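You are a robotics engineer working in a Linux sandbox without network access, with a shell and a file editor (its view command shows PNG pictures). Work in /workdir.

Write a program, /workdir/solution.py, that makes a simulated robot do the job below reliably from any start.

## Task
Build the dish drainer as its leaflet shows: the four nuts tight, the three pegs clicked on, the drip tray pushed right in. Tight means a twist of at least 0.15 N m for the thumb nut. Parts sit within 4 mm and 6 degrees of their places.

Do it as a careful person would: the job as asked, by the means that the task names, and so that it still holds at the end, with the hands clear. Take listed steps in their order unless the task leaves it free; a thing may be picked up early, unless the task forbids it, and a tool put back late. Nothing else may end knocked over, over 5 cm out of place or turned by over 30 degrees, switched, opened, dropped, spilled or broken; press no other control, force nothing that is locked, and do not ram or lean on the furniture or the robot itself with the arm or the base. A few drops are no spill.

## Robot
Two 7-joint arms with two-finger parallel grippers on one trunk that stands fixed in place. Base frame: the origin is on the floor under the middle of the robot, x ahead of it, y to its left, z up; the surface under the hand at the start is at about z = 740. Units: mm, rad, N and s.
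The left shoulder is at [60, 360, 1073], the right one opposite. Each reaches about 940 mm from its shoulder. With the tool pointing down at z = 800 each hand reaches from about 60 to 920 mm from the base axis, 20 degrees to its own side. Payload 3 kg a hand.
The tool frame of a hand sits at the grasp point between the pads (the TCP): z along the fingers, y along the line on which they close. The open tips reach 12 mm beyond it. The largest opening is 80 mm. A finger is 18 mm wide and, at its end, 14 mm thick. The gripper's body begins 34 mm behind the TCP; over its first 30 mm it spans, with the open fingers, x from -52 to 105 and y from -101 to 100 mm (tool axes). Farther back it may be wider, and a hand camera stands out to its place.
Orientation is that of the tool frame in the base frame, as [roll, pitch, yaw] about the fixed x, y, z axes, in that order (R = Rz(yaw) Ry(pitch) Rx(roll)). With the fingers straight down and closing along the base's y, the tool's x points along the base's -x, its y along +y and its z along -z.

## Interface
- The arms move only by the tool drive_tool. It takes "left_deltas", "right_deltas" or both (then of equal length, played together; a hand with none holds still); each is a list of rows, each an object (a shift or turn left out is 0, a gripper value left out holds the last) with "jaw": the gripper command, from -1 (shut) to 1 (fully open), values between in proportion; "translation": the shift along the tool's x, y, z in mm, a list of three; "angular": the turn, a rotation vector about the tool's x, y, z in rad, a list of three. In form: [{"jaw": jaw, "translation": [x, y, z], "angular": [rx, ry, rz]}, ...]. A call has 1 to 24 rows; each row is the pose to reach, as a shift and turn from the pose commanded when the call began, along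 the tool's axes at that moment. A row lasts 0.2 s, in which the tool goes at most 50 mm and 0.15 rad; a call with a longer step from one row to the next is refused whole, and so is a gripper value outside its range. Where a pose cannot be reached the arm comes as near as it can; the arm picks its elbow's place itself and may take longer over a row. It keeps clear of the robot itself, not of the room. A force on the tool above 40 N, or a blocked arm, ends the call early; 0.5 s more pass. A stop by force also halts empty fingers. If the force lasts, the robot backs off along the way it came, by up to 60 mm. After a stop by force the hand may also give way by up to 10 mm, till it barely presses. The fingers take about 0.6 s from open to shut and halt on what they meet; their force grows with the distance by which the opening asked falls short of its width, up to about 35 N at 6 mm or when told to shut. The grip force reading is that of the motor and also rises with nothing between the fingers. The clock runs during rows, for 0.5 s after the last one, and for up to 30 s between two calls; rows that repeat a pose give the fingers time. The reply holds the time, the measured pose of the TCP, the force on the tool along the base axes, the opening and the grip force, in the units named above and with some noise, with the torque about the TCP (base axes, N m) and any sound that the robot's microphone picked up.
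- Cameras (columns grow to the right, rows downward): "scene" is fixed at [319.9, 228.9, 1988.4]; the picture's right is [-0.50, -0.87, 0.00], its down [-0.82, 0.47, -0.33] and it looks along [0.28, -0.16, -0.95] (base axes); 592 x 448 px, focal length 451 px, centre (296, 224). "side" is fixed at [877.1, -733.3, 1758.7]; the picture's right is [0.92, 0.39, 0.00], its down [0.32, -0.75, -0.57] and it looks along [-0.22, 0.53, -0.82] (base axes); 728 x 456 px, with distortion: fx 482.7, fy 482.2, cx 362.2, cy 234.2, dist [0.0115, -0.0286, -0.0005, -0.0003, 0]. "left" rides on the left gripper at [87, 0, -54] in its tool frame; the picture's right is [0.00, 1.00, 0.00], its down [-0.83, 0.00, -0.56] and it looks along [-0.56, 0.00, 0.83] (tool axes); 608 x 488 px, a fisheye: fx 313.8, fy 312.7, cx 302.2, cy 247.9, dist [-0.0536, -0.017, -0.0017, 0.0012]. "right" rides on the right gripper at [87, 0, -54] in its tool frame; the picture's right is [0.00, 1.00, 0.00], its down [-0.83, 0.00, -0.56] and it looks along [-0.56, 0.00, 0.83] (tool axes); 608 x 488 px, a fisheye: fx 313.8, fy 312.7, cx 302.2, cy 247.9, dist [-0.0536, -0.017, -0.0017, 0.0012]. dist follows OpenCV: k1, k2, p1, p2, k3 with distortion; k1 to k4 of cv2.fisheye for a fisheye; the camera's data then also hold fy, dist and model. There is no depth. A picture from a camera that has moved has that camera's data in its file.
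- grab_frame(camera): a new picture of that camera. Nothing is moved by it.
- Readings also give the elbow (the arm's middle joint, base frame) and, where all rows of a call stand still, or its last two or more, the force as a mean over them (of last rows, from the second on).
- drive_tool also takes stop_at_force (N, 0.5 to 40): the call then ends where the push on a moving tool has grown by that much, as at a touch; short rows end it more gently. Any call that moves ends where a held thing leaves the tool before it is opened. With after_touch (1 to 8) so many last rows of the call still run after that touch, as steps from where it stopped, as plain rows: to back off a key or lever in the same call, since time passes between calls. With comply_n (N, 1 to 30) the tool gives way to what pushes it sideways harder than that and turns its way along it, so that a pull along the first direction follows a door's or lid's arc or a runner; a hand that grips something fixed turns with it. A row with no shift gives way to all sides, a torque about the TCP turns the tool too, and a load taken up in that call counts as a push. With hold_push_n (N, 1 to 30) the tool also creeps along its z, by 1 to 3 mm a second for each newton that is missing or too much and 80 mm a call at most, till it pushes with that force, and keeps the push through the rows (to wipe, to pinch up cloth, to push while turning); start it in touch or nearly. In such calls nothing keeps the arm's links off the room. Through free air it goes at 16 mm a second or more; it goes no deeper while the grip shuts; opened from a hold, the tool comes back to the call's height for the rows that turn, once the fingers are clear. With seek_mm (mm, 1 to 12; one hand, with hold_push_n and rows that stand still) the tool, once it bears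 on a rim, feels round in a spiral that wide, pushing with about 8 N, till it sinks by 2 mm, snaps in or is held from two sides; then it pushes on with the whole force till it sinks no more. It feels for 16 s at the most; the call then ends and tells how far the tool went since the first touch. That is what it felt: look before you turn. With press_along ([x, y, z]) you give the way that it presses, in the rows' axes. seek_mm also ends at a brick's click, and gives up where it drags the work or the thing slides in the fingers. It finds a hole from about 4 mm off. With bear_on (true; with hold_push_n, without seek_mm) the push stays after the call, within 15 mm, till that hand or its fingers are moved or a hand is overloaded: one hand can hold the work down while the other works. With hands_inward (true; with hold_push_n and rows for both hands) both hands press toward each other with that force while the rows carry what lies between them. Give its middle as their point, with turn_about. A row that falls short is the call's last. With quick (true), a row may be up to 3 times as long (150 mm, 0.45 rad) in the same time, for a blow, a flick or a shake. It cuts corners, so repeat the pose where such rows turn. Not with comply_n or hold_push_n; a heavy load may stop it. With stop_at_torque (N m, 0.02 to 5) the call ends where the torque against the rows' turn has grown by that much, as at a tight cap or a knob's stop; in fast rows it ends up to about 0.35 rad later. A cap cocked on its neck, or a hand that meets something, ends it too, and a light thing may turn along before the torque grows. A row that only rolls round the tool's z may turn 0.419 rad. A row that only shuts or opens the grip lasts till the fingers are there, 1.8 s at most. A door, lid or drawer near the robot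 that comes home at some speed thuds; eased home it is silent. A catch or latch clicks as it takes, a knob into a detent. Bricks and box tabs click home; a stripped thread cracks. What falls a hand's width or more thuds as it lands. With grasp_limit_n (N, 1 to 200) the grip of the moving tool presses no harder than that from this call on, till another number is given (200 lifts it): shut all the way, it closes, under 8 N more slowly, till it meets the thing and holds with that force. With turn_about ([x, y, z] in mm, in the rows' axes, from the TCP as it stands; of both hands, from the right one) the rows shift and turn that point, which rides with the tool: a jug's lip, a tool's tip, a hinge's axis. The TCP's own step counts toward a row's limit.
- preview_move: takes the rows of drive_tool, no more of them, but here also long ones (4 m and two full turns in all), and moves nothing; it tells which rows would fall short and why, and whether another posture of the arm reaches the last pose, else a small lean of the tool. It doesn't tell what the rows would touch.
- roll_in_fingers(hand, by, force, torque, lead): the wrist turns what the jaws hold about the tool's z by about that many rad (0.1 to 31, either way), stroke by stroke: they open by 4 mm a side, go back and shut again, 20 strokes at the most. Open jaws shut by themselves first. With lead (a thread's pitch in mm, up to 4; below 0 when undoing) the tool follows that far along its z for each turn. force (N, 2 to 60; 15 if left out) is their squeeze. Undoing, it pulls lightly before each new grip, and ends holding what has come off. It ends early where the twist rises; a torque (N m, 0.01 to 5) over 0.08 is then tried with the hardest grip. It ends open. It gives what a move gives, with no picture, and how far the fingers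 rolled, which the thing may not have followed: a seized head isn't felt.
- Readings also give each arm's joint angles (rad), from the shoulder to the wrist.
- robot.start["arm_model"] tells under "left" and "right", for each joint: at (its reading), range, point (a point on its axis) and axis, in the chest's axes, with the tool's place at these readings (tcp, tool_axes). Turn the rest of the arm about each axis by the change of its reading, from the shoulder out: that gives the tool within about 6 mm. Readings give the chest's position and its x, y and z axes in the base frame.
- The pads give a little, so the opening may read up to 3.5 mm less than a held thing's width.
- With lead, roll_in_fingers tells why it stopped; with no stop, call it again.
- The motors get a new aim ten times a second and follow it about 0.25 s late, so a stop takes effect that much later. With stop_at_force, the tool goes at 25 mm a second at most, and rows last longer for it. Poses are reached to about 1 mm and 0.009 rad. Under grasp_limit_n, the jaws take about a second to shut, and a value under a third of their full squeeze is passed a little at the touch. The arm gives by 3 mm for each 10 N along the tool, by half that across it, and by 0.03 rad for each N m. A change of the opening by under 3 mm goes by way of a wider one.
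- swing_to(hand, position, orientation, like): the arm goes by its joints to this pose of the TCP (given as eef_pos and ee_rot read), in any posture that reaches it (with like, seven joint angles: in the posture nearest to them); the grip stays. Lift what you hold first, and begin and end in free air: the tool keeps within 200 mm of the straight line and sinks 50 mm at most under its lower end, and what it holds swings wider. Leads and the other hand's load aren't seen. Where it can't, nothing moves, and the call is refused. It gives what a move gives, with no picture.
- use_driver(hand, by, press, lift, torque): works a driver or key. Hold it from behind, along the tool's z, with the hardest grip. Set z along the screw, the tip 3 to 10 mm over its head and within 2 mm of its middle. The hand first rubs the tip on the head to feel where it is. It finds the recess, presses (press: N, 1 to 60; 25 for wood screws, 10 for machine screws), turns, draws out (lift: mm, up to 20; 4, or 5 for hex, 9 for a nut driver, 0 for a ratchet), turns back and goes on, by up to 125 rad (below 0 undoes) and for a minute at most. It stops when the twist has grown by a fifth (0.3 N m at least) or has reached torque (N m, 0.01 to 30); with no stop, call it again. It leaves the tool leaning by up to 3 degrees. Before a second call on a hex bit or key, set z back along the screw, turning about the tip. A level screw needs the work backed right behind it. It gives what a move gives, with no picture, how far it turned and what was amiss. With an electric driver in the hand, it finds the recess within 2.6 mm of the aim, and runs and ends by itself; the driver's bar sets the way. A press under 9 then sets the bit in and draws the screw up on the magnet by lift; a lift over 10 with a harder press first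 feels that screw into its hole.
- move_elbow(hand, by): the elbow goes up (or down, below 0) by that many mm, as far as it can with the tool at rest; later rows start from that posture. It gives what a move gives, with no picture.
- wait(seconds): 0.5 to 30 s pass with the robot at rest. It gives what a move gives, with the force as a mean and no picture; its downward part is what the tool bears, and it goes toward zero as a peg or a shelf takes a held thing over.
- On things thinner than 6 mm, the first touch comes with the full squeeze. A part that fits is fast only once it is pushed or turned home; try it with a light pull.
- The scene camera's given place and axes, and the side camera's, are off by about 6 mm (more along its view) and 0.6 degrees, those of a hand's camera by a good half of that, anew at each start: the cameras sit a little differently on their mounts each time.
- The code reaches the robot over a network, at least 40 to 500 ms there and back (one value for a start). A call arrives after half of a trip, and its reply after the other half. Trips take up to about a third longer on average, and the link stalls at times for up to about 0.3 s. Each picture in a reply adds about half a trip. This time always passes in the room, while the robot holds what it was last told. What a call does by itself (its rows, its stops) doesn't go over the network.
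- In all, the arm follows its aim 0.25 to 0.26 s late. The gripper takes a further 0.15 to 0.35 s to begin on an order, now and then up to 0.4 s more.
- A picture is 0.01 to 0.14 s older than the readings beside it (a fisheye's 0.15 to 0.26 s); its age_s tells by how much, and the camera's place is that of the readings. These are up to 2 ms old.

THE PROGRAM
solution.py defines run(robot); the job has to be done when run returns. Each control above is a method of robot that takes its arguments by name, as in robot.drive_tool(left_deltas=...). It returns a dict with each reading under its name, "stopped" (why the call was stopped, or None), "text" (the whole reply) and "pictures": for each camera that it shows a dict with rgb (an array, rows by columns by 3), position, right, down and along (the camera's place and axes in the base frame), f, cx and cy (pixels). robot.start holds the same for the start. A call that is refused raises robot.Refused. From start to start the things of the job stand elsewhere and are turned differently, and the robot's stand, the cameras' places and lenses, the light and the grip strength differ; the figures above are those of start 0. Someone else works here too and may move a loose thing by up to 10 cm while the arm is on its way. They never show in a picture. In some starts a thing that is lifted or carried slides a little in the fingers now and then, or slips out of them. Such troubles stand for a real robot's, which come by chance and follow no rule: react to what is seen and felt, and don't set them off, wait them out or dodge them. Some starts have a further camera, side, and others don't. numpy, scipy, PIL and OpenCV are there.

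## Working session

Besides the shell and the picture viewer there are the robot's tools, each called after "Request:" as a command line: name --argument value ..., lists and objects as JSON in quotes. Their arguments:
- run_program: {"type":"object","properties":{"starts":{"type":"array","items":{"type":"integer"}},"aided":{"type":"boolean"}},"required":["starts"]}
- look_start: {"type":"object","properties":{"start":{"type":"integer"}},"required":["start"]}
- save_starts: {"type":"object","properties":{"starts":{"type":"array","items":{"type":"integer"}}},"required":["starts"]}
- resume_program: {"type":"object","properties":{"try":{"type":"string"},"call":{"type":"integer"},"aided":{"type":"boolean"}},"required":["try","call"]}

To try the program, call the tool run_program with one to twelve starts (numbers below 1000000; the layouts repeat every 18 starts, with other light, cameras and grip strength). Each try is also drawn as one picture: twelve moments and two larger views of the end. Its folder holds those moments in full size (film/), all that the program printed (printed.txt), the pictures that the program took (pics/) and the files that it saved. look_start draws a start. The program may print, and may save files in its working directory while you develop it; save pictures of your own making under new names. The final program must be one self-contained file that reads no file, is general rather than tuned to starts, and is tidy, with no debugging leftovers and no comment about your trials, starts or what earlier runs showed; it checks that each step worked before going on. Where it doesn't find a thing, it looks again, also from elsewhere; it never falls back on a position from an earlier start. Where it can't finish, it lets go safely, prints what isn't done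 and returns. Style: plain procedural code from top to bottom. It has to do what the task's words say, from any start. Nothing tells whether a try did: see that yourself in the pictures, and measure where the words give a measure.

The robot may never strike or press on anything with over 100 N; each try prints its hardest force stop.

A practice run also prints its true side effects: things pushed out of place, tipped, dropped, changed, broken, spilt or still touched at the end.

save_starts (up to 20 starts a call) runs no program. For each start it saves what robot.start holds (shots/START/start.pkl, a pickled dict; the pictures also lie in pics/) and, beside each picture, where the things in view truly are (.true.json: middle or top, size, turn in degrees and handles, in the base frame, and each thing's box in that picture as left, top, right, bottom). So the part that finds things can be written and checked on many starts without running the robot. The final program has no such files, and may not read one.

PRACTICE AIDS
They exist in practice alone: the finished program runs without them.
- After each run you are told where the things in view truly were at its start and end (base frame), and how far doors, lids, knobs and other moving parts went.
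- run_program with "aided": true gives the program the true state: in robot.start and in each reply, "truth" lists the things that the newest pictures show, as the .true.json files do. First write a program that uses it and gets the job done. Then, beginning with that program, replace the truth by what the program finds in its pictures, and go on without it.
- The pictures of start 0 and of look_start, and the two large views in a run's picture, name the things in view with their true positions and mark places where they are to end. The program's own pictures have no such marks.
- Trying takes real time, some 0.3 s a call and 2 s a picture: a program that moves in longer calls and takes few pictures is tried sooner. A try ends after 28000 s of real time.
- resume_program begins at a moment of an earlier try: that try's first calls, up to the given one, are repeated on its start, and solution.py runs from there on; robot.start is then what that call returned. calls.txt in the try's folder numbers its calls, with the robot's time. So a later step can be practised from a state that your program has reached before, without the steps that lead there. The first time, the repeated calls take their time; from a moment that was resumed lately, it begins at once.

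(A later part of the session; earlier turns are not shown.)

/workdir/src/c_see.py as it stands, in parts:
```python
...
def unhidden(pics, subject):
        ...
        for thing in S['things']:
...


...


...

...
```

```bash
cd /workdir; cp -r src src_v1; cat tools/sub.py; python3 - <<'E'
import sys; sys.path.insert(0,'tools')
from sub import sub
sub('src/b_shapes.py',
("rod((0, 0, SHOULDER), (0, 0, STUD_TOP), 2.9)]","lathe((2.9, SHOULDER), (2.9, STUD_TOP - 1.5), (1.9, STUD_TOP))]"))
sub('src/c_see.py',
("""            nearer = np.linalg.norm(middle(thing) - camera) < np.linalg.norm(middle(subject) - camera)
""","""            if thing is S['load'] and thing is not subject:
                thing = dict(thing, pose=pic['tool'] @ inv(thing['grip']))
            nearer = np.linalg.norm(middle(thing) - camera) < np.linalg.norm(middle(subject) - camera)
"""),
("'post': ('any', 0.05)","'post': ('any', 0.035)"),
("""    if pieces is not None:
        clear &=""","""    if kind == 'post' and lean(T) < 30:  # its foot may be in a holder or a socket
        clear &= apply(T, line['point'])[:, 2] > S['table'] + (LEG_TOP if T[2, 3] > S['table'] + 20 else 45)
    if pieces is not None:
        clear &="""),
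("""def fit(pics, kind, T, free=ANY_WAY, reaches=(4, 2.5, 2), pieces=None, mounts=(), stiffness=0.0):
    \"\"\"Moves a part along and about the free base axes until its outline lies on the pictures' edges.
    The camera mounts of the hands named are corrected with it.\"\"\"
""","""def fit(pics, kind, T, free=ANY_WAY, reaches=(4, 2.5, 2), pieces=None, mounts=(), stiffness=0.0, about=None):
    \"\"\"Moves a part along and about the free axes (of the base, or of the pose named) until its outline
    lies on the pictures' edges.  The camera mounts of the hands named are corrected with it.\"\"\"
"""),
("        pivot = apply(T, MIDDLE[kind])\n","        pivot = shift(*apply(T, MIDDLE[kind])) if about is None else about\n"),
("""            row[:, :3], row[:, 3:6], row[:, 6] = slope @ axes, np.cross(world - pivot, slope @ axes), 1
""","""            row[:, :3], row[:, 6] = slope @ axes @ pivot[:3, :3], 1
            row[:, 3:6] = np.cross(apply(inv(pivot), world), row[:, :3])
"""),
("""        spring = stiffness * np.array([1] * 3 + [2500] * 3 + [0] * (size - 6))[active]
""","""        spring = np.append(stiffness * np.repeat([1, 2500], 3), np.zeros(size - 6))[active]
"""),
("""        T = shift(*pivot + step[:3]) @ turn(*np.degrees(step[3:6])) @ shift(*-pivot) @ T
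""","""        T = pivot @ shift(*step[:3]) @ turn(*np.degrees(step[3:6])) @ inv(pivot) @ T
"""))
E
./mk.sh /tmp/m0.py
cat > /tmp/e1.py <<'E'
import sys; sys.path.insert(0,'/workdir/tools')
from dev import *
# all in-hand shots: how do the variants move the load?
out=[]
for run in ('023_start12','023_start8','023_start3','023_start1'):
    G0=None; last=None
    for n in shots(run):
        d=pickle.load(open(f'runs/{run}/shot_{n:04d}.pkl','rb'))
        ld=d['S']['load']
        if not ld: G0=None; continue
        if G0 is None: G0=ld['grip']
        p=shot(run,n); kind=ld['kind']; at=p['tool']; T=at@inv(G0)
        def rel(X):
            D=inv(at)@X@inv(T)@at; return '%s r%s %.2f'%(spot(D).round(1),np.degrees(rotvec(D)).round(1),agreement([p],kind,X))
        A=fit([p],kind,T,ANY_WAY,(3,2,2),stiffness=np.array([40,10,40,10,40,10]),about=at)
        B=fit([p],kind,T,(1,3,4,5),(10,6,4,3,2,2),stiffness=np.array([40,10,40,0.1,0.1,10]),about=at)
        C=fit([p],kind,T,ANY_WAY,(10,6,4,3,2,2),stiffness=np.array([1,10,1,0.1,0.1,10]),about=at)
        print(run[9:],n,kind,'%.2f'%agreement([p],kind,T),true_near(dict(ld,pose=T)),'| A',rel(A),'| B',rel(B),'| C',rel(C))
E
OMP_NUM_THREADS=1 python3 /tmp/e1.py | sed 's/  */ /g; s/\[ /[/g' | cut -c1-230
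```

```text
def sub(p,*pairs):
    s=open(p).read()
    for a,b in pairs:
        assert s.count(a)==1,(p,s.count(a),a)
        s=s.replace(a,b)
    open(p,'w').write(s)
12 51 frame 0.09 ERR [-1.3 -3.6 19.1] y0 tilt 13 | A [-0.4 -0.4 0.1] r[0.2 -0.3 0.2] 0.12 | B [0. -0.5 -0. ] r[0.9 -2.1 0.2] 0.15 | C [2.2 -0.3 2.2] r[-0.1 -4.4 0.4] 0.17
12 74 tray 0.13 ERR [-0.1 0.1 3.8] y0 tilt 2 | A [-0.5 1.1 -0.2] r[-0.8 -0.3 -0.2] 0.87 | B [-0. 1.3 0. ] r[0.2 -2.3 0.2] 0.62 | C [-0.7 0.7 -0.9] r[-1.5 0.2 -0.4] 0.99
12 78 tray 0.18 ERR [0.9 0.4 5.2] y-0 tilt 1 | A [-0.4 0.8 -0.2] r[-0. -0.1 0. ] 0.52 | B [-0. 0.8 0. ] r[-0. -3.2 0.1] 0.74 | C [-1.3 0.4 0.4] r[-1.5 -0.1 -0.5] 0.89
12 80 tray 0.36 ERR [-1.6 0.4 4.3] y-0 tilt 17 | A [-0.1 0.1 -0.1] r[-0.1 -0. 0. ] 0.38 | B [0. 0.7 -0. ] r[-1.8 -0.1 -0.5] 0.42 | C [-0.4 0.5 -1.1] r[-2.5 0.6 -0.5] 0.68
12 83 tray 0.53 ERR [-0.1 0.6 4.7] y-1 tilt 18 | A [-0.1 -0.3 0. ] r[-0.3 -0.1 0.3] 0.51 | B [0. 0.5 -0. ] r[-1.8 1.2 -0.3] 0.55 | C [-1. 0.2 -1.9] r[-2.4 1. 0.1] 0.65
12 86 tray 0.32 ERR [1.1 0.4 4.9] y-0 tilt 1 | A [-0.3 0.7 -0.2] r[-0.1 -0.1 0.3] 0.55 | B [-0. 0.7 0. ] r[-0.4 -2.9 0.2] 0.78 | C [-1.2 0.3 0.5] r[-2. 0.4 -0.5] 0.89
12 116 cup 0.73 ERR [0.8 -0.3 0.4] y1 tilt 0 | A [0. -0.3 -0. ] r[-0.3 -0.1 -0.4] 0.79 | B [-0. -0.3 -0. ] r[-0.4 -0. -0.3] 0.81 | C [0.7 0. 0.3] r[-0.3 -0.6 0.1] 0.86
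12 118 cup 0.59 ERR [-0.5 0.6 -0.4] y0 tilt 0 | A [0. -0. -0.1] r[-0. -0.2 -0.4] 0.70 | B [0. -0. -0.] r[0. -0.3 -0.3] 0.62 | C [1.4 0.4 -0.2] r[0.5 -0.9 0.1] 0.86
12 141 post 0.90 ERR [-0.1 -0.3 -0.1] y-0 tilt 0 | A [-0.1 0. -0.1] r[-0.1 -0.1 0. ] 0.91 | B [0. 0. 0.] r[-0.2 1.3 0. ] 0.86 | C [0.1 0. -0.3] r[-0.2 1.4 0. ] 0.87
12 143 post 0.95 ERR [0.4 -0. 0. ] y-0 tilt 0 | A [-0. 0.1 -0. ] r[-0.1 -0.1 -0. ] 0.95 | B [-0. 0.1 -0. ] r[-0.1 -0.1 -0. ] 0.95 | C [-0. 0.1 -0. ] r[-0.1 -0.1 -0. ] 0.95
12 168 post 0.88 ERR [-0. 0.3 -0.1] y0 tilt 0 | A [-0.1 0.3 -0.1] r[0.1 -0.1 -0.1] 0.96 | B [-0. 0.3 -0. ] r[0.1 1.1 -0. ] 0.96 | C [-0.3 0.3 -0.3] r[0.1 1.3 -0.1] 0.96
12 170 post 0.80 ERR [0.3 0.2 -0.2] y-0 tilt 0 | A [0. -0.3 -0. ] r[0.1 0. -0. ] 0.96 | B [-0. -0.3 -0. ] r[0.1 0. -0. ] 0.96 | C [-0.1 -0.3 0. ] r[0.1 0.1 -0. ] 0.96
12 190 post 0.66 ERR [-0. 0.4 0.2] y0 tilt 0 | A [-0.1 0.6 -0.1] r[0.2 -0.1 0. ] 0.95 | B [0. 0.6 0. ] r[0.2 1. 0. ] 0.92 | C [-0.4 0.6 -0.5] r[0.2 1.2 0. ] 0.94
12 193 post 0.36 ERR [-0.1 0.4 -0. ] y-0 tilt 2 | A [-0.1 0.6 -0.1] r[-0. -0.1 0. ] 0.99 | B [0. 0.6 0. ] r[-0. -0.2 0. ] 0.98 | C [-0.4 0.6 -0.3] r[-0. -0. 0.1] 0.99
12 195 post 0.45 ERR [-0. -0.3 -0.4] y0 tilt 1 | A [-0.1 0.6 -0.1] r[-0. -0.1 0.1] 0.95 | B [0. 0.6 -0. ] r[-0. -0.3 0.1] 0.94 | C [-0.4 0.6 -0.5] r[-0. -0.1 0.1] 0.98
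12 220 post 0.80 ERR [1.2 -0.2 -0.2] y-0 tilt 0 | A [-0. 0.4 -0. ] r[0.2 -0.1 -0. ] 1.00 | B [-0. 0.4 0. ] r[0.2 1.7 -0. ] 0.96 | C [-0.1 0.4 -0.1] r[0.2 1.8 -0. ] 0.96
12 222 post 0.84 ERR [0.8 0.4 -0.5] y-0 tilt 0 | A [-0.1 0.2 -0.1] r[0.2 -0.1 -0.1] 0.90 | B [-0. 0.2 -0. ] r[0.2 -0.2 -0.1] 0.90 | C [-0.6 0.2 -0.1] r[0.2 0.1 -0.1] 0.90
12 247 basket 0.48 ERR [-1.1 0.7 0.1] y0 tilt 0 | A [-0.7 0.9 -0.1] r[0. 0.1 0. ] 0.93 | B [-0. 1. 0.] r[-0. -0.3 0.3] 0.84 | C [-0.7 0.9 -0.1] r[-0. 0.1 0. ] 0.93
12 250 basket 0.12 ERR [14. -25.7 6. ] y-21 tilt 6 | A [-0. -0.1 -0. ] r[0.1 0. 0.1] 0.12 | B [-0. -0.2 0. ] r[-0.9 2.2 -0.7] 0.15 | C [-0.7 -0.2 -1.4] r[0.6 0.3 -0.9] 0.13
12 252 basket 0.27 ERR [0.5 -2. 3.1] y-0 tilt 9 | A [0.7 0.7 0.5] r[0.3 -0.8 0.5] 0.39 | B [0. 0.8 -0. ] r[0.1 -4.9 -0.7] 0.62 | C [1.7 1.2 0.7] r[-0. -5.6 -0. ] 0.97
12 254 basket 0.28 ERR [1.4 0.7 3.8] y0 tilt 9 | A [0.3 -0.6 0.5] r[0.3 -0.8 0.5] 0.40 | B [-0. -0.4 0. ] r[0.1 -4.9 -0.5] 0.69 | C [1.3 -0.2 0.7] r[0. -5.6 -0. ] 0.97
12 282 basket 0.82 ERR [-0.6 -0.3 -0. ] y0 tilt 1 | A [0.2 0.8 0. ] r[0.1 0. -0. ] 0.96 | B [0. 0.8 -0. ] r[0.1 0.1 -0.1] 0.94 | C [0.2 0.8 0. ] r[0.1 0. -0. ] 0.96
12 285 basket 0.72 ERR [-0.8 -0.4 0.8] y-0 tilt 0 | A [0.1 0.9 0.1] r[0.1 -0.1 -0.2] 0.95 | B [0. 1. -0.] r[0.2 -0.1 -0.2] 0.95 | C [0.2 0.9 0.1] r[0.1 -0.1 -0.2] 0.95
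12 287 basket 0.80 ERR [-0.6 -0.1 0.3] y-0 tilt 8 | A [-0.2 1.1 0.1] r[0. -0.2 -0. ] 0.95 | B [-0. 1.1 0. ] r[0.1 -0.3 0.1] 0.94 | C [-0.2 1.1 0.1] r[0. -0.2 -0. ] 0.96
12 289 basket 0.83 ERR [0.9 -0.7 0. ] y-0 tilt 8 | A [-0.5 0.5 0.1] r[0. -0.2 -0.1] 0.96 | B [-0. 0.4 0. ] r[0.1 -0.4 0.1] 0.92 | C [-0.5 0.5 0.2] r[0. -0.2 -0.1] 0.97
12 291 basket 0.57 ERR [0.5 0.3 0.1] y0 tilt 8 | A [-0.6 0.2 -0.2] r[0. -0.3 0. ] 0.97 | B [-0. 0.2 0. ] r[-0. -0.6 0.2] 0.88 | C [-0.6 0.2 -0.2] r[0. -0.3 0. ] 0.97
12 294 basket 0.73 ERR [-0.4 -0.4 0.2] y-0 tilt 8 | A [0.2 1.1 0.3] r[0. -0.3 -0.2] 0.96 | B [0. 1.1 -0. ] r[0.2 -0.2 -0.2] 0.93 | C [0.2 1.1 0.4] r[0. -0.3 -0.2] 0.96
12 299 basket 0.16 ERR [-14.2 4.7 2.7] y-11 tilt 9 | A [0.1 -0.2 0.1] r[-0.1 -0.2 0.1] 0.17 | B [0. -0.7 0. ] r[-0.5 0.5 0.3] 0.16 | C [-1.5 -0.1 3.1] r[-1.7 1.1 -0.3] 0.17
12 301 basket 0.15 ERR [-11. -0. 2.9] y-7 tilt 10 | A [-0.1 0.3 -0. ] r[-0.3 0.1 -0.7] 0.18 | B [-0. 1.1 -0. ] r[-0.7 0.9 -0.8] 0.20 | C [-0. 0.9 3. ] r[-1.9 1. -0.8] 0.20
12 303 basket 0.18 ERR [5.5 15.5 0.1] y12 tilt 16 | A [-0.1 -0.1 -0.1] r[-0.2 -0.2 -0.3] 0.18 | B [0. 1.8 0. ] r[1.2 -1.4 -0.3] 0.19 | C [1.4 0.9 -6.5] r[3.3 0.7 0.4] 0.25
8 63 frame 0.11 ERR [1.6 9.4 29.7] y-0 tilt 21 | A [-0.3 0.5 -0.1] r[-0.1 -0.1 -0.2] 0.12 | B [0. 0.9 -0. ] r[-1.6 -0.1 -0.3] 0.17 | C [-0.8 1. -1.9] r[-2.1 0.2 0.1] 0.18
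8 88 tray 0.43 ERR [0.2 -0.2 6.3] y-0 tilt 2 | A [-0.2 -0.5 -0.1] r[-0.1 -0. 0.1] 0.61 | B [-0. 0.1 -0. ] r[2.2 -0.4 0.1] 0.54 | C [-1.7 0.3 -1.2] r[2.6 -0.6 0.1] 0.97
8 92 tray 0.23 ERR [-0.4 -0.2 7.4] y0 tilt 2 | A [-0.1 -0.7 -0.1] r[-0.2 0. 0.1] 0.46 | B [-0. 0.2 0. ] r[3.5 1. 0. ] 0.39 | C [-2. 0.1 -1. ] r[2.9 -0.5 0. ] 0.96
8 94 tray 0.34 ERR [0.2 0.2 6.9] y-0 tilt 3 | A [-0.1 -0.2 -0.1] r[-0.2 0. -0.3] 0.40 | B [-0. 0.3 0. ] r[2.9 0. -0.5] 0.50 | C [-2. 0. 0.8] r[2.6 -0.1 -0.3] 0.70
8 97 tray 0.35 ERR [0.1 0.3 7.1] y-1 tilt 3 | A [-0.2 -0.3 0. ] r[0.5 -0.2 0.1] 0.51 | B [-0. 0.3 0. ] r[2.8 -0.5 -0. ] 0.56 | C [-2. 0.5 -0.5] r[3. -0.7 0. ] 0.84
8 99 tray 0.32 ERR [-0.2 -0.7 8.1] y-0 tilt 1 | A [-0.2 -0.6 -0.1] r[-0.1 0. -0. ] 0.46 | B [-0. 0.2 0. ] r[2.8 -0.1 -0. ] 0.53 | C [-1.8 0.3 -0.6] r[3. -0.3 0. ] 0.87
8 150 cup 0.61 ERR [0.4 0.6 1. ] y-0 tilt 0 | A [0.1 0.3 0.1] r[-0.4 0.2 -0.9] 0.73 | B [-0. 0.3 -0. ] r[-1. 0.2 0.4] 0.66 | C [0.6 0.6 0.8] r[-1. -0.2 -0.1] 0.87
8 152 cup 0.52 ERR [0.3 1.2 0.3] y-0 tilt 0 | A [0.1 0.4 0.1] r[-0.4 0.2 -0.8] 0.75 | B [0. 0.4 -0. ] r[-2.6 0.3 -0.4] 0.73 | C [1. 0.7 0.4] r[-1.8 -0.5 0. ] 0.87
8 176 post 0.43 ERR [0. -0.4 0.9] y0 tilt 0 | A [-0.1 0.4 -0. ] r[-0.2 -0.1 0. ] 0.85 | B [0. 0.4 0. ] r[-0.3 1.4 0. ] 0.83 | C [-0.3 0.3 -0.1] r[-0.3 1.5 0. ] 0.82
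8 178 post 0.94 ERR [-0.3 0.3 0.8] y-0 tilt 2 | A [-0. -0.1 0. ] r[-0.1 -0.1 -0. ] 0.96 | B [-0. -0.1 -0. ] r[-0.1 -0.2 -0. ] 0.94 | C [-0.1 -0.1 0.2] r[-0.1 -0.2 -0. ] 0.95
8 180 post 0.95 ERR [0.4 -0. 0.3] y-0 tilt 0 | A [-0. 0.1 -0. ] r[-0. -0.1 -0. ] 0.93 | B [0. 0.1 0. ] r[-0. -0.3 -0. ] 0.92 | C [-0.2 0.1 0.1] r[-0. -0.3 -0. ] 0.92
8 201 post 0.87 ERR [0.1 -0.3 0.3] y-1 tilt 0 | A [-0. 0.2 -0. ] r[-0.2 -0. 0.1] 0.88 | B [0. 0.2 -0. ] r[-0.3 1.4 0.1] 0.90 | C [0.1 0.2 -0.2] r[-0.3 1.4 0.1] 0.92
8 203 post 0.88 ERR [0.1 -0.4 0.6] y-1 tilt 0 | A [-0. 0.2 -0. ] r[-0.1 -0.1 -0.1] 0.91 | B [0. 0.2 0. ] r[-0.1 -0.1 -0.1] 0.91 | C [-0.2 0.2 -0. ] r[-0.1 -0. -0.1] 0.91
8 227 post 0.75 ERR [0.2 1. 0.9] y0 tilt 0 | A [0. 0.4 0.1] r[0.2 0. 0.1] 0.83 | B [0. 0.3 0. ] r[0. 1.3 0.1] 0.83 | C [0.3 0.4 0.3] r[0.1 1.1 0.1] 0.83
8 230 post 0.94 ERR [1. -0.3 0.4] y0 tilt 0 | A [0.1 0.1 0.1] r[0.1 0.1 0. ] 0.96 | B [-0. 0.1 -0. ] r[0.1 0.2 0. ] 0.96 | C [-0. 0.1 0.3] r[0.1 0.1 0. ] 0.96
8 254 post 0.98 ERR [0.6 -0.1 1. ] y0 tilt 0 | A [0. -0.2 0.1] r[-0.3 -0.1 -0. ] 0.99 | B [0. -0.2 0. ] r[-0.5 1.7 -0. ] 0.96 | C [0.2 -0.2 -0. ] r[-0.4 1.6 -0. ] 0.96
8 257 post 0.19 ERR [-0. 0.5 0.5] y-0 tilt 0 | A [-0.1 0.6 -0.1] r[-0.2 -0.1 0.1] 0.92 | B [0. 0.6 -0. ] r[-0.2 -0.2 0.1] 0.98 | C [-0.6 0.6 0.1] r[-0.2 0. 0.1] 0.94
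8 259 post 0.64 ERR [-0.6 0.3 0.7] y-0 tilt 1 | A [-0.1 0.4 -0.1] r[-0.1 -0.1 0.1] 0.98 | B [0. 0.4 -0. ] r[-0.1 -0.2 0.1] 0.96 | C [-0.5 0.4 -0.1] r[-0.1 0.1 0.1] 0.96
8 288 basket 0.63 ERR [-0.4 0.4 1.7] y-0 tilt 1 | A [-1. 0.2 0.3] r[0.5 0. -0. ] 0.96 | B [-0. 0.2 0. ] r[0.6 -0.3 0.4] 0.78 | C [-1.1 0.2 0.4] r[0.4 0. -0. ] 0.96
8 291 basket 0.15 ERR [-0.9 -1.3 6.2] y-0 tilt 4 | A [-0.3 0.2 0.6] r[-0.3 -0.4 -0.8] 0.28 | B [-0. 0.6 0. ] r[4.2 -0.4 -0.3] 0.86 | C [-0.9 0.5 0.5] r[3.9 -0.1 -0.6] 0.95
8 293 basket 0.65 ERR [-0.3 -0.6 1.7] y-1 tilt 9 | A [-0.5 0.2 0.1] r[0.7 -0.4 -0. ] 0.96 | B [0. 0.1 -0. ] r[0.7 -0.5 0.2] 0.89 | C [-0.5 0.2 0.1] r[0.7 -0.3 -0. ] 0.96
8 295 basket 0.65 ERR [0.5 0. 1.8] y-0 tilt 8 | A [0.2 -0.3 -0.1] r[0.6 -0.6 -0. ] 0.98 | B [0. -0.3 0. ] r[0.6 -0.5 -0.1] 0.97 | C [0.2 -0.3 -0.1] r[0.6 -0.6 -0. ] 0.98
8 297 basket 0.72 ERR [0.9 0.1 2. ] y0 tilt 8 | A [-0.2 -0.4 0. ] r[0.6 -0.6 -0.1] 0.97 | B [-0. -0.4 0. ] r[0.6 -0.6 -0. ] 0.96 | C [-0.2 -0.4 0. ] r[0.6 -0.6 -0.1] 0.97
8 300 basket 0.62 ERR [0.3 -0.7 1.8] y0 tilt 8 | A [-0.3 0.1 0.4] r[0.5 -0.5 -0.1] 0.97 | B [-0. 0.1 0. ] r[0.7 -0.6 0. ] 0.92 | C [-0.5 0.2 0.6] r[0.4 -0.4 -0.1] 0.97
8 303 basket 0.44 ERR [-0.4 0.3 1.9] y0 tilt 8 | A [-0. 0.6 0.6] r[0.5 -0.5 -0.1] 0.94 | B [-0. 0.5 -0. ] r[0.8 -0.5 -0.2] 0.89 | C [-0. 0.6 0.7] r[0.4 -0.5 -0.1] 0.94
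8 306 basket 0.72 ERR [0.7 -0.2 2.4] y0 tilt 8 | A [-0.4 0. 0.4] r[0.5 -0.9 -0. ] 0.97 | B [0. -0. 0.] r[0.6 -1. 0.1] 0.91 | C [-0.6 0.1 0.6] r[0.3 -0.8 -0.1] 0.96
8 308 basket 0.39 ERR [0.4 -0.4 2.8] y-1 tilt 15 | A [0.3 -0.4 0.5] r[0.6 -1. -0.3] 0.96 | B [-0. -0.4 0. ] r[0.8 -0.8 -0.4] 0.90 | C [0.3 -0.3 0.5] r[0.6 -1. -0.3] 0.95
8 310 basket 0.17 ERR [1.3 0.1 4.5] y1 tilt 9 | A [-0.3 -0.7 0.3] r[-0.3 -0.7 0.3] 0.30 | B [-0. -0.3 0. ] r[-0.4 -6.2 -0.4] 0.52 | C [1.1 -0.3 1.2] r[-0.9 -7.5 -0.2] 0.88
8 316 basket 0.05 ERR [32.1 -830.4 -49.4] y1 tilt 21 | A [-0.1 0. 0. ] r[0.1 0. -0. ] 0.05 | B [-0. -0. 0.] r[0.5 -2.1 0.1] 0.05 | C [-0.8 0.1 0.4] r[0.8 -0.8 0.3] 0.07
8 318 basket 0.03 ERR [226.9 -845.3 -46.9] y61 tilt 21 | A [-0.1 0.3 -0. ] r[-0.1 0.1 -0. ] 0.03 | B [-0. 0.2 -0. ] r[-0.8 1.4 0.3] 0.03 | C [-0.6 -0.1 -1.4] r[-0.9 -0.3 -0.2] 0.04
8 321 basket 0.01 ERR [253. -662.5 -48.1] y-74 tilt 21 | A [0. -0. -0.] r[0. 0.1 0. ] 0.01 | B [0. -0.4 0. ] r[-3.3 1.3 1.8] 0.03 | C [-0.9 -0.8 -2.4] r[-2.2 0. 0.8] 0.03
8 323 basket 0.03 ERR [14.5 -520.7 -36.7] y10 tilt 21 | A [0. 0.2 -0. ] r[-0.4 0.1 0. ] 0.03 | B [-0. 1. -0.] r[-2.7 0.7 -0.4] 0.05 | C [0.4 1. -2.7] r[-1.6 -0.2 -0.6] 0.04
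8 327 basket 0.05 ERR [23.1 -26.2 232.8] y-6 tilt 0 | A [-0. 0. -0.1] r[0.4 0.1 0.3] 0.05 | B [-0. 0.4 0. ] r[1.5 2.3 -0.4] 0.07 | C [0.5 0.6 -1.9] r[2.7 1.6 -0.4] 0.07
8 329 basket 0.09 ERR [350.1 -86.6 236.5] y-66 tilt 0 | A [-0.1 -0.5 -0.1] r[0.1 -0.1 0.3] 0.10 | B [0. -0.4 -0. ] r[0.3 0.1 0.6] 0.10 | C [0.2 -0.4 -0.8] r[0.7 -0.2 0.6] 0.10
8 332 basket 0.06 ERR [101.3 -306.7 234.7] y69 tilt 0 | A [0.1 -0.1 0.1] r[0.1 0. 0.1] 0.06 | B [0. -0.4 -0. ] r[1.5 -0.3 1.6] 0.07 | C [2.5 -0.2 -3.1] r[3.3 -2.7 1.7] 0.08
8 334 basket 0.07 ERR [34.2 -339.2 246.2] y-17 tilt 0 | A [0.2 0.4 0.1] r[-0.4 -0. -0.1] 0.08 | B [0. 0.9 -0. ] r[-0.5 -0.1 -0.5] 0.09 | C [0.4 0.3 -2.2] r[0.7 -0.5 -0.4] 0.09
8 337 basket 0.05 ERR [-46.6 -106. 166.2] y93 tilt 0 | A [-0.1 -0.2 -0. ] r[0.1 -0. 0.3] 0.05 | B [0. -1.6 -0. ] r[1.2 0.2 1.1] 0.07 | C [-1.3 -1.3 1.3] r[0.9 0.8 0.8] 0.07
8 341 basket 0.04 ERR [127.5 -86.1 146.1] y172 tilt 0 | A [-0.1 -0.3 -0.1] r[0. 0.2 -0. ] 0.05 | B [-0. 0.1 -0. ] r[-1.5 1.7 0.6] 0.05 | C [-0.8 0.1 0.1] r[-1.4 1.4 0.4] 0.06
3 58 frame 0.11 ERR [1.3 -0.5 7.4] y0 tilt 5 | A [0.3 -0.7 0.5] r[-0.5 -0.2 0.5] 0.22 | B [-0. -1.7 0. ] r[-5.6 -0.3 0.1] 0.97 | C [0.1 -1.7 0. ] r[-5.5 -0.3 0.1] 0.97
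3 81 tray 0.22 ERR [0.3 -0. 3.9] y0 tilt 1 | A [-0. 0.2 -0. ] r[0.1 0. 0.3] 0.32 | B [0. 0.5 0. ] r[-1.6 0.3 -1. ] 0.48 | C [-2. 0. -0.8] r[-1.8 0.4 0.2] 0.94
3 84 tray 0.17 ERR [-0.6 0.2 3.7] y0 tilt 0 | A [-0.2 0.6 -0.1] r[0.4 0. -0. ] 0.37 | B [-0. 0.4 0. ] r[-1.2 -0.2 0.1] 0.45 | C [-2.5 0.1 -0.9] r[-2.3 0.6 0.1] 0.96
3 86 tray 0.24 ERR [0.5 -0.1 3.6] y-0 tilt 2 | A [-0.1 0.1 -0. ] r[0. 0. 0.4] 0.34 | B [-0. 0.2 -0. ] r[-1.5 0.3 0.2] 0.66 | C [-2.3 0.1 -0.1] r[-1.7 0.3 0.2] 0.92
3 89 tray 0.18 ERR [0.1 -0.3 4.3] y-0 tilt 1 | A [-0.5 0.7 -0.1] r[-0.4 -0.1 0. ] 0.38 | B [-0. 0.3 -0. ] r[-1.3 1.3 0.2] 0.66 | C [-1.1 0.5 -0.5] r[-1.5 1.2 0.1] 0.94
3 92 tray 0.20 ERR [-0.2 0.5 3.6] y-0 tilt 1 | A [-0.1 0.3 -0.1] r[0.3 0. 0.1] 0.36 | B [-0. 0.1 0. ] r[-1.7 0.3 0.1] 0.58 | C [-2.4 -0.2 -0.8] r[-2.3 0.5 0.1] 0.96
3 131 cup 0.66 ERR [0.5 -0.2 -1.6] y0 tilt 0 | A [-0. -0. -0.1] r[-0. -0.1 0.3] 0.67 | B [0. -0. -0.] r[-0.3 -0.5 0.3] 0.64 | C [0.9 -0.3 0.1] r[-0.3 -0.9 -0.3] 0.85
3 133 cup 0.67 ERR [0. 0.1 -1.5] y-0 tilt 0 | A [-0.1 0.1 -0.1] r[0.1 -0.4 -0.5] 0.70 | B [-0. 0.6 0. ] r[0.8 -0.8 0. ] 0.65 | C [1.1 0.5 -0.2] r[0.6 -1.4 -0.1] 0.87
3 157 post 0.78 ERR [-0.2 0.1 -0.5] y-0 tilt 0 | A [0. 0.1 0.1] r[0.1 -0.1 -0. ] 0.79 | B [-0. -0. -0.] r[0. 1.8 0. ] 0.79 | C [0.2 -0. 0.2] r[0. 1.7 0. ] 0.79
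3 159 post 0.97 ERR [0.2 0. -0.2] y0 tilt 0 | A [0. -0. 0.1] r[0. -0. 0.] 0.97 | B [0. -0. -0.] r[0. -0. 0.] 0.97 | C [-0. -0. 0.3] r[0. -0.1 0. ] 0.97
3 251 post 0.76 ERR [-0.1 0.7 -0.9] y1 tilt 0 | A [-0. -0.3 -0. ] r[0. -0.2 -0. ] 0.78 | B [-0. -0.3 -0. ] r[-0. 1.4 0. ] 0.77 | C [0.1 -0.3 -0.2] r[-0. 1.4 0. ] 0.77
3 253 post 0.09 ERR [-10.2 31. -10. ] y-0 tilt 35 | A [0. 0.6 0. ] r[0.1 0. 0. ] 0.20 | B [0. 0.1 -0. ] r[-0.1 34.5 0.1] 0.80 | C [-0. 0.1 0.2] r[-0.1 34.5 0.1] 0.80
3 255 post 0.13 ERR [-12.3 29.3 13.1] y-0 tilt 5 | A [0. -0.7 0. ] r[-0. 0. -0.] 0.25 | B [-0. 0. -0.] r[-0. 34.2 -0. ] 0.92 | C [1.2 0. -0.1] r[-0.1 36.4 -0. ] 0.87
3 263 post 0.16 ERR [-12. 31.7 12.1] y0 tilt 3 | A [-0. 0.5 -0. ] r[-0.6 0. 0. ] 0.34 | B [0. -0.1 -0. ] r[0.3 31.8 -0.1] 0.72 | C [-0.2 -0.1 -1.6] r[0.3 31.5 -0.1] 0.72
3 266 post 0.12 ERR [-13.5 29.6 13.1] y-0 tilt 4 | A [0. -0.2 0. ] r[-1. 0. -0.] 0.36 | B [-0. -0.4 -0. ] r[0.2 35.1 0. ] 0.85 | C [0.6 -0.4 -0.6] r[0.3 34.8 -0. ] 0.88
3 268 post 0.12 ERR [-15. 30.1 10.1] y-0 tilt 0 | A [0. -0.3 0. ] r[-1.2 0. 0. ] 0.38 | B [-0. -0.5 0. ] r[0.1 35.3 -0.1] 0.89 | C [0.1 -0.5 -0.3] r[0.1 35.3 -0.1] 0.88
3 275 post 0.14 ERR [-15. 30.6 11.2] y-0 tilt 0 | A [0. -0.2 0. ] r[-1. 0. 0.1] 0.28 | B [-0. -0.2 -0. ] r[0.1 35.5 0.1] 0.86 | C [0.1 -0.2 -0.1] r[0.1 35.4 0.1] 0.85
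3 278 post 0.18 ERR [-6.3 32.3 12.8] y0 tilt 3 | A [0. -0.4 0. ] r[-0.1 0. -0. ] 0.24 | B [0. 0. -0.] r[0.1 35.3 0. ] 0.71 | C [1. 0. -0.4] r[0.1 34.9 0. ] 0.73
3 286 post 0.18 ERR [-8.1 32.6 11.5] y-1 tilt 3 | A [0. 0.6 0. ] r[-0. 0. 0.] 0.20 | B [0. -0. -0.] r[-0.2 32.6 0. ] 0.65 | C [-0. -0. -0.6] r[-0.1 32.3 0. ] 0.67
3 339 post 0.85 ERR [-0.2 -0.4 -0.7] y0 tilt 0 | A [-0. -0.3 -0. ] r[-0.2 0. 0. ] 0.96 | B [0. -0.3 0. ] r[-0.2 0.7 0. ] 0.99 | C [-0. -0.3 -0.2] r[-0.2 0.8 0. ] 0.98
3 341 post 0.70 ERR [0.4 0.4 -1.3] y-0 tilt 0 | A [-0.1 -0.2 -0. ] r[-0.1 -0.1 -0. ] 0.69 | B [-0. -0.2 -0. ] r[-0.2 -0.4 -0. ] 0.72 | C [-0.2 -0.2 -0. ] r[-0.1 -0.3 -0.1] 0.70
3 405 post 0.87 ERR [0.4 -0.3 -0.5] y0 tilt 0 | A [0. 0.2 0. ] r[0.1 0.1 0. ] 0.97 | B [-0. 0.2 0. ] r[0.1 0.6 0. ] 0.95 | C [-0.2 0.2 -0. ] r[0.1 0.7 0. ] 0.95
3 407 post 0.76 ERR [0.3 0.4 -0.6] y0 tilt 0 | A [-0. -0.2 0. ] r[0.1 -0.1 -0.1] 0.90 | B [0. -0.4 0. ] r[0.1 -0.3 -0.1] 0.88 | C [-0.1 -0.3 0.3] r[0.1 -0.3 -0.1] 0.88
1 62 frame 0.10 ERR [1.3 7.2 26.8] y0 tilt 19 | A [0.2 -0.5 -0.1] r[0.3 0.2 0.3] 0.14 | B [0. -0.9 -0. ] r[0.3 0.1 0.1] 0.13 | C [-1.4 -0.7 3.2] r[1. -0.4 -0.5] 0.15
1 84 tray 0.32 ERR [-0.6 -0.1 1.1] y0 tilt 1 | A [0. 0.1 0.3] r[0. 0. -0.3] 0.56 | B [-0. -0.1 -0. ] r[1.7 -3.6 0.1] 0.65 | C [-1.3 -0.3 1.4] r[1.1 -2.8 0.1] 0.70
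1 88 tray 0.19 ERR [0.7 -1.2 2.3] y0 tilt 2 | A [-0. -0.2 0. ] r[0.5 0. 0. ] 0.26 | B [-0. -0. -0.] r[1.5 -1.9 -0.1] 0.38 | C [-1.2 0.1 -0.6] r[1.6 -2. 0. ] 0.48
1 90 tray 0.43 ERR [0.4 -0.5 1.8] y-0 tilt 1 | A [0.1 0.2 0.1] r[0.7 0. 0. ] 0.61 | B [-0. 0.2 -0. ] r[1. -0.3 -0. ] 0.65 | C [0.7 0.3 1.3] r[0.7 -0.4 -0. ] 0.82
1 92 tray 0.18 ERR [-0.5 -0.3 2. ] y0 tilt 1 | A [0.1 -0.4 0. ] r[0.1 0. -0.1] 0.38 | B [-0. -0.2 -0. ] r[1.6 -0. -0.1] 0.64 | C [-0.2 -0.1 -1.2] r[1.9 0.1 -0.1] 0.80
1 94 tray 0.23 ERR [-0.8 -0.4 2.2] y-0 tilt 1 | A [-0. -0.3 0. ] r[-0.1 -0. -0.1] 0.38 | B [-0. -0. -0.] r[1.6 0. -0.1] 0.58 | C [-0.2 0. -2. ] r[2.1 0.1 -0. ] 0.79
1 98 tray 0.14 ERR [0. 0.7 2. ] y-0 tilt 2 | A [0. 0.3 0.1] r[-0.3 0. -0. ] 0.23 | B [-0. 0.4 0. ] r[1.7 -4.8 0.4] 0.35 | C [-2.6 0.3 1.2] r[1.3 -1.1 0.3] 0.51
1 101 tray 0.44 ERR [0.3 -0.3 1.6] y-0 tilt 1 | A [0.1 0.1 0.2] r[0.7 0. 0.1] 0.65 | B [-0. 0.2 -0. ] r[0.8 -0.1 0. ] 0.62 | C [1.3 0.4 0.8] r[0.9 -0.3 -0. ] 0.88
1 103 tray 0.53 ERR [0.8 -0.2 1.3] y-0 tilt 1 | A [0.1 0. 0.1] r[-0.2 0. 0.1] 0.57 | B [-0. 0.1 0. ] r[-0.2 2.6 0.1] 0.62 | C [1.4 0.1 0.9] r[1.1 -1. 0.1] 0.90
1 105 tray 0.12 ERR [-0.1 -0.4 2.5] y-0 tilt 13 | A [0. -0.7 0.1] r[-0.2 -0. 0.2] 0.38 | B [0. -0.4 -0. ] r[2.1 -0.4 0.1] 0.58 | C [-1.7 -0.4 0.2] r[2. -0.4 0.2] 0.70
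1 107 tray 0.24 ERR [0.1 -0.4 1.3] y-0 tilt 1 | A [0. -0.2 0. ] r[-0.1 0. -0.1] 0.35 | B [-0. -0. -0.] r[1.5 0. -0.1] 0.53 | C [-3.6 -0.1 1.5] r[1. -0.1 -0.1] 0.76
1 109 tray 0.49 ERR [0.4 -0.4 1.9] y-0 tilt 13 | A [0.1 0. 0.1] r[0.9 -0. -0. ] 0.67 | B [-0. 0.2 -0. ] r[1.2 -0.5 -0. ] 0.69 | C [1.1 0.2 1. ] r[0.9 -0.4 -0.1] 0.85
1 111 tray 0.14 ERR [-0.2 -1. 2.2] y0 tilt 1 | A [0.2 0.7 0.3] r[-0.6 -0.1 -0. ] 0.58 | B [-0. 0.7 -0. ] r[1.2 -0.2 0.1] 0.67 | C [-0.6 0.6 2.1] r[0.5 -0.1 0. ] 0.97
1 113 tray 0.26 ERR [0.1 -0.4 2.1] y0 tilt 13 | A [0.1 -0. 0.1] r[-0.1 -0. -0.4] 0.49 | B [-0. 0.2 -0. ] r[1.8 0.1 -0.3] 0.61 | C [-2.4 0.2 0.3] r[1.7 -0.1 -0.3] 0.65
1 115 tray 0.27 ERR [-0.8 0.2 1.8] y-0 tilt 1 | A [-0.1 -0.6 0.1] r[-0.2 -0. 0.3] 0.51 | B [-0. -0.6 -0. ] r[-0.4 5. 0.3] 0.50 | C [-2.6 -0.7 0.3] r[-0.1 2.9 0.3] 0.50
1 117 tray 0.35 ERR [-0.4 0.1 2. ] y0 tilt 13 | A [-0.1 0.3 0.1] r[0.2 0. 0.2] 0.60 | B [-0. 0.4 -0. ] r[-0.2 3.3 0.2] 0.67 | C [-1.2 0.3 1.2] r[-0.2 2.4 0.2] 0.87
1 122 tray 0.06 ERR [18.4 -829.3 -67.8] y-0 tilt 2 | A [-0. 0.1 -0. ] r[-0. -0. 0.1] 0.06 | B [0. 0.1 -0. ] r[0. -1.6 0.1] 0.06 | C [1.5 0. 1.5] r[-0.3 -1.9 0.2] 0.08
1 124 tray 0.01 ERR [209.3 -818.6 -62. ] y60 tilt 2 | A [-0. 0. 0.] r[0. -0. 0.] 0.01 | B [0. 0. -0.] r[0.8 11.3 0.3] 0.04 | C [-1.1 -0. -0.7] r[-1. 15.2 0. ] 0.06
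1 127 tray 0.08 ERR [215.2 -678.9 -63.2] y-75 tilt 1 | A [-0. -0. -0.] r[0. 0. -0.1] 0.09 | B [-0. -0.4 -0.1] r[-1.5 3.6 -0.7] 0.13 | C [0.5 -0.7 -0.6] r[-4.4 6.2 -1. ] 0.12
1 129 tray 0.10 ERR [4.3 -515.4 -45.6] y10 tilt 1 | A [-0. -0.1 -0. ] r[0.2 0. 0.1] 0.11 | B [-0. -0.1 0. ] r[0.4 3.5 0.1] 0.16 | C [0.6 -0. 0.9] r[0.2 3.5 0.1] 0.16
1 133 tray 0.09 ERR [16.3 -26.8 240.8] y-0 tilt 0 | A [-0. -0.4 -0.1] r[0.1 -0. 0.5] 0.11 | B [0. -1.2 0. ] r[0.1 -0.8 1.2] 0.17 | C [1.2 0.8 0.6] r[-2.2 2.1 -0.8] 0.21
1 135 tray 0.04 ERR [324.4 -105.7 246.3] y-60 tilt 0 | A [0. 0.2 0. ] r[-0.2 -0. 0.2] 0.07 | B [-0. 0.2 -0. ] r[-0.8 0. 0.2] 0.07 | C [0.6 -0.2 1. ] r[-3.2 5.7 -0.5] 0.05
1 138 tray 0.20 ERR [81.4 -277.3 243.5] y75 tilt 0 | A [0. 0.6 0. ] r[0. -0. -0.5] 0.26 | B [0. 0.5 -0. ] r[0.8 0.6 -0.7] 0.28 | C [-0.9 0.5 -0.7] r[-1. 1.5 -0.5] 0.34
1 140 tray 0.08 ERR [24.9 -342.8 260.9] y-10 tilt 0 | A [0. 0. 0.1] r[0.2 0. 0.1] 0.09 | B [-0. 0.1 -0. ] r[-0.6 -1.8 0.1] 0.10 | C [-0.3 0.3 0.9] r[1.3 -2.6 0.1] 0.11
1 142 tray 0.08 ERR [85. -398.5 170.7] y-20 tilt 0 | A [0. -0.1 0. ] r[0.1 0. 0.1] 0.07 | B [0. 0.1 -0. ] r[0.8 0.9 0.3] 0.11 | C [0.5 0. -0.4] r[1. 1.3 0.3] 0.09
1 144 tray 0.05 ERR [200.8 -405.3 156. ] y-100 tilt 0 | A [-0. 0.4 -0. ] r[-0.1 -0. 0.1] 0.08 | B [-0. -0.4 0. ] r[1.2 -0.8 1. ] 0.13 | C [0. -0.3 0.2] r[1.7 -0.8 1. ] 0.13
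1 147 tray 0.05 ERR [-109.2 -333.9 130.3] y180 tilt 0 | A [-0. 0.4 0. ] r[0.2 0. -0.3] 0.08 | B [-0. 0.4 -0. ] r[1.6 -2.3 -0.8] 0.14 | C [1. 0.3 1.3] r[-0.4 1. -0.8] 0.13
1 151 tray 0.00 ERR [-274.8 -395.7 130. ] y100 tilt 0 | A [0.1 -0.1 0.1] r[-0. 0.1 0. ] 0.00 | B [0. -0.2 -0. ] r[1.1 3.1 0. ] 0.05 | C [0.5 -0.5 -0.7] r[-1.6 3.1 -1. ] 0.06
1 154 tray 0.09 ERR [168.6 -509.1 171.3] y140 tilt 0 | A [0. -0.1 0. ] r[-0. 0. -0.1] 0.09 | B [0. 0.1 -0. ] r[2.8 8. 1.1] 0.14 | C [0.2 -0.2 0.3] r[4.1 7.2 0.7] 0.19
1 157 tray 0.07 ERR [248.6 -341.8 155.3] y-100 tilt 0 | A [-0.1 0.2 -0.1] r[0.1 -0.1 0.2] 0.09 | B [-0. -0.2 -0. ] r[2. 7.9 0. ] 0.18 | C [1.2 -0.2 -0.6] r[2.4 0.4 0.1] 0.15
1 159 tray 0.05 ERR [219.3 -527. 171.1] y-120 tilt 0 | A [-0. 0.1 -0. ] r[0. -0. -0.] 0.05 | B [-0. -0.2 -0. ] r[3.7 -1.5 0.1] 0.08 | C [-1.1 0.1 -0.4] r[1.1 -1.4 0.5] 0.09
1 161 tray 0.11 ERR [104.1 -435.7 155. ] y-40 tilt 0 | A [-0. -0.1 -0. ] r[0.1 -0. -0. ] 0.11 | B [0. 0.8 0. ] r[4.5 0.8 -0.5] 0.13 | C [-1.3 0.5 0.6] r[4.1 -0.4 -0.3] 0.12
1 191 tray 0.21 ERR [-0.6 0.2 1.2] y-0 tilt 1 | A [0.2 0.5 0.3] r[0.3 0. 0.2] 0.58 | B [-0. 0.6 -0. ] r[1.2 0.3 0.2] 0.66 | C [-1.4 0.5 2.4] r[0.5 0.3 0.2] 0.94
1 195 tray 0.19 ERR [-0.3 0.5 1.8] y0 tilt 1 | A [-0. 0.1 0.1] r[0.7 -0. -0.1] 0.38 | B [-0. 0.2 -0. ] r[1.1 -1.2 -0.2] 0.36 | C [-1.8 0.3 -1.3] r[1.4 -1.3 -0.1] 0.49
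1 197 tray 0.55 ERR [-0.8 1. 1.6] y0 tilt 1 | A [0.1 0.2 0.2] r[-0.2 -0. -0. ] 0.65 | B [-0. 0.3 -0. ] r[1.3 -0.1 -0. ] 0.74 | C [-0.1 0.1 1.3] r[0.8 -0. -0. ] 0.85
1 199 tray 0.16 ERR [-0.6 -0. 1.9] y-0 tilt 1 | A [0.2 0.4 0.1] r[-0. -0. 0.2] 0.39 | B [-0. 0.6 -0. ] r[1.3 1.1 0.1] 0.48 | C [-1.1 0.6 2.1] r[0.6 1.2 0. ] 0.70
1 203 tray 0.21 ERR [-0.6 0.3 1.3] y0 tilt 1 | A [0. -0.1 0.1] r[0.8 0. -0.1] 0.34 | B [-0. 0.1 -0. ] r[1.3 -1.1 -0.2] 0.38 | C [-1.6 0.1 -1.2] r[1.6 -1. -0.2] 0.48
1 205 tray 0.19 ERR [-0.5 0.7 2.2] y-0 tilt 1 | A [0. -0.1 0.1] r[0.8 -0. -0.1] 0.35 | B [-0. 0.1 -0. ] r[1.2 -1.4 -0.1] 0.34 | C [-1.8 0.1 -1.5] r[1.6 -1.4 -0.1] 0.48
1 225 tray 0.34 ERR [-0.5 0.3 0.8] y0 tilt 2 | A [0.2 0.4 0.3] r[0.8 0.1 0.2] 0.79 | B [-0. 0.8 0. ] r[1.3 -0.3 0.2] 0.80 | C [-1.3 0.5 1.8] r[0.5 0.3 0.2] 0.93
1 228 tray 0.22 ERR [-0.5 0.3 1.6] y0 tilt 1 | A [-0. -0. 0.] r[0.7 -0. -0.1] 0.38 | B [-0. 0.1 -0. ] r[1. -1.1 -0.1] 0.39 | C [-1.9 0.1 -1.3] r[1.4 -1.1 -0.1] 0.49
1 230 tray 0.13 ERR [-0.7 0.2 1.2] y-0 tilt 1 | A [0.3 0.6 0.3] r[-0.4 -0. -0.1] 0.67 | B [-0. 0.5 -0. ] r[1.2 -0.3 -0. ] 0.68 | C [0.5 0.4 1. ] r[0.6 0.2 0. ] 0.74
1 232 tray 0.31 ERR [0.1 0.1 1.1] y-0 tilt 1 | A [-0.1 -0.5 -0.1] r[0.2 0. -0.2] 0.47 | B [-0. -0.2 -0. ] r[1.5 0.3 -0.2] 0.65 | C [-1.6 -0.4 1.6] r[0.9 0.3 -0.2] 0.72
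1 234 tray 0.29 ERR [0.5 0.6 1.6] y-0 tilt 1 | A [-0.1 -0.2 -0.1] r[0.1 0. -0.1] 0.42 | B [-0. 0. -0.] r[1.3 0.3 -0.1] 0.60 | C [-0.9 0.1 -2.2] r[1.9 0.4 -0.1] 0.74
1 239 tray 0.22 ERR [0.1 -0.3 1.6] y0 tilt 1 | A [0. 0.2 0.2] r[-0.3 -0. 0.1] 0.34 | B [0. 0.4 -0. ] r[1.6 -2.9 0.2] 0.38 | C [-1.4 0.3 0.9] r[1.2 -0.7 0.2] 0.46
1 243 tray 0.31 ERR [-1.1 -0.3 1.9] y0 tilt 1 | A [-0. 0.4 0.1] r[-0.6 -0. 0. ] 0.73 | B [-0. 0.6 0. ] r[1.7 -1.4 0.1] 0.82 | C [-0.3 0.5 0.9] r[1.3 -0.9 0.1] 0.86
1 245 tray 0.45 ERR [-0.4 0.6 1.5] y-0 tilt 1 | A [-0. 0.3 0.1] r[-0.5 -0. 0. ] 0.67 | B [-0. 0.5 -0. ] r[1.6 -1.4 0.1] 0.81 | C [-0.4 0.3 1. ] r[1.1 -1. 0.1] 0.90
1 247 tray 0.34 ERR [-0.5 1. 0.8] y-0 tilt 12 | A [-0.1 -0.3 -0.1] r[0.1 0. -0.1] 0.43 | B [0. -0.1 0. ] r[1.2 0.5 -0.1] 0.67 | C [-1.2 -0.1 1. ] r[1. 0.4 -0.1] 0.78
1 249 tray 0.05 ERR [0.2 0.4 1.6] y-0 tilt 1 | A [0. -0.4 -0. ] r[0.5 0. -0.2] 0.48 | B [-0. -0.3 -0. ] r[1.5 0.7 -0.1] 0.56 | C [0.5 -0.1 -0.2] r[1.5 0.7 -0.3] 0.57
1 252 tray 0.16 ERR [0.6 -0.9 1.3] y0 tilt 12 | A [-0.1 0.6 0.2] r[0.4 -0. 0.2] 0.51 | B [-0. 0.8 0. ] r[1.3 -2.5 0.2] 0.64 | C [-0.4 0.6 0.3] r[-1.1 -0.5 0.1] 0.64
1 254 tray 0.16 ERR [0.5 -0.6 1.7] y0 tilt 1 | A [-0.1 0.3 0.1] r[0.3 0. -0.3] 0.28 | B [0. 0.5 -0. ] r[0.8 -1.5 0.2] 0.41 | C [-1.7 0.4 1. ] r[0.2 0.6 0.2] 0.54
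1 257 tray 0.39 ERR [-0.5 0.9 1.5] y-0 tilt 12 | A [-0. -0. 0.] r[-0.1 -0. -0.1] 0.43 | B [-0. 0.1 -0. ] r[1.2 0.2 -0.1] 0.64 | C [1.6 0.1 1.2] r[0.9 0.2 -0.1] 0.62
1 259 tray 0.11 ERR [-0.3 0.8 1.3] y0 tilt 1 | A [0. -0.3 -0. ] r[0.2 0. -0.1] 0.29 | B [-0. -0.1 -0. ] r[1.5 0.2 -0. ] 0.48 | C [-2. -0. -0.9] r[1.8 0.2 -0.1] 0.59
1 261 tray 0.43 ERR [-1.1 -0.1 1.1] y-0 tilt 12 | A [0.1 0.4 0.2] r[0. 0. -0.] 0.73 | B [-0. 0.6 -0. ] r[1.3 -0.1 -0. ] 0.84 | C [-0.2 0.4 0.8] r[0.9 0.1 -0. ] 0.89
1 265 tray 0.04 ERR [19.6 -829.8 -66.5] y0 tilt 1 | A [0. 0.1 -0. ] r[-0.3 -0. 0.1] 0.04 | B [0. 0.3 -0. ] r[-0.7 -0.2 0.4] 0.04 | C [-0.1 0.2 0. ] r[-1. 0.5 0.4] 0.04
1 267 tray 0.03 ERR [209.8 -817.5 -60.6] y60 tilt 1 | A [0. -0. -0.] r[0. 0. -0.] 0.03 | B [0. 0. 0.] r[-1.3 9.9 -0.1] 0.03 | C [-1.4 -0.1 -1. ] r[0.2 0.8 -0.1] 0.03
1 270 tray 0.09 ERR [213.5 -679.8 -64.7] y-75 tilt 1 | A [0. -0.3 -0. ] r[0.1 0. -0.2] 0.11 | B [-0. -0.4 -0.1] r[-2.5 4.9 -0.6] 0.13 | C [0.6 -0.6 -0.7] r[-11.3 14.8 -0.9] 0.11
1 272 tray 0.04 ERR [3.6 -515.5 -47.1] y10 tilt 1 | A [-0. 0.2 -0. ] r[0.1 0. 0.3] 0.08 | B [0. 0.2 0. ] r[0.1 0.6 0.2] 0.08 | C [-0.7 0.1 -0. ] r[0.2 -0.9 0.4] 0.11
1 276 tray 0.09 ERR [14.3 -28.5 240.3] y-0 tilt 0 | A [-0. 0.8 -0. ] r[0. -0. -0.5] 0.24 | B [-0. 0.7 0.1] r[-2.6 -11.4 -1. ] 0.26 | C [-2.4 0.6 4.1] r[-2.2 -16.7 -1.1] 0.19
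1 278 tray 0.06 ERR [322.3 -108. 247.7] y-60 tilt 0 | A [0. -0. -0.] r[-0.1 -0. 0. ] 0.06 | B [-0. 0.1 0. ] r[-2.8 -0.8 0.1] 0.07 | C [0.7 0.2 0.6] r[-2.9 -1.2 0.1] 0.06
1 281 tray 0.22 ERR [78.7 -279. 244.8] y75 tilt 0 | A [-0.1 0.4 -0.1] r[-0. -0. -0.4] 0.29 | B [-0. 0.3 -0. ] r[1.9 2.2 -0.7] 0.28 | C [-0. 0.3 -0. ] r[3.3 -0.3 -0.9] 0.27
1 283 tray 0.10 ERR [21.9 -345. 261.6] y-10 tilt 0 | A [-0. 0.2 0. ] r[-0.2 -0. 0. ] 0.11 | B [0. 0.1 0. ] r[2.7 -10.5 0.2] 0.13 | C [-0.3 0. 0.5] r[2.9 -10.5 0. ] 0.13
1 285 tray 0.06 ERR [85.5 -398. 172.3] y-20 tilt 0 | A [-0. -0. -0.] r[-0.2 -0. -0.2] 0.06 | B [-0. 0.1 -0. ] r[-3.6 9.9 0.1] 0.08 | C [-2.3 0.8 2.1] r[-5. 13.8 0. ] 0.09
1 287 tray 0.06 ERR [201.1 -403.3 155.8] y-100 tilt 0 | A [0. -0.2 0. ] r[-0. 0. 0.2] 0.05 | B [0. -0.4 -0.1] r[6.6 2.8 0.8] 0.12 | C [0.3 -0.1 0.3] r[7.6 2.2 0.9] 0.10
1 289 tray 0.06 ERR [214. -477.8 184. ] y-120 tilt 0 | A [0. 0.1 0.1] r[-0.1 0. -0.2] 0.07 | B [-0. 0.2 -0. ] r[-1.2 -0.7 -0.4] 0.07 | C [-0.4 -0.1 -0.7] r[-4.1 -6.8 -0.3] 0.12
1 292 tray 0.05 ERR [129.4 -594.8 184.9] y140 tilt 0 | A [0. 0.1 0. ] r[-0. 0. 0.2] 0.05 | B [-0. -0.1 0. ] r[1.9 3.1 -0.1] 0.05 | C [0.3 -0.1 -0.3] r[3.3 -4. 0.1] 0.06
1 295 tray 0.03 ERR [-95. -508.9 9.8] y-82 tilt 0 | A [-0. -0.1 0. ] r[0. 0. -0.2] 0.03 | B [0. -0.1 0. ] r[-3.6 8.7 -0.1] 0.11 | C [-0.2 -0.1 0. ] r[-3.6 8.8 0.1] 0.11
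```

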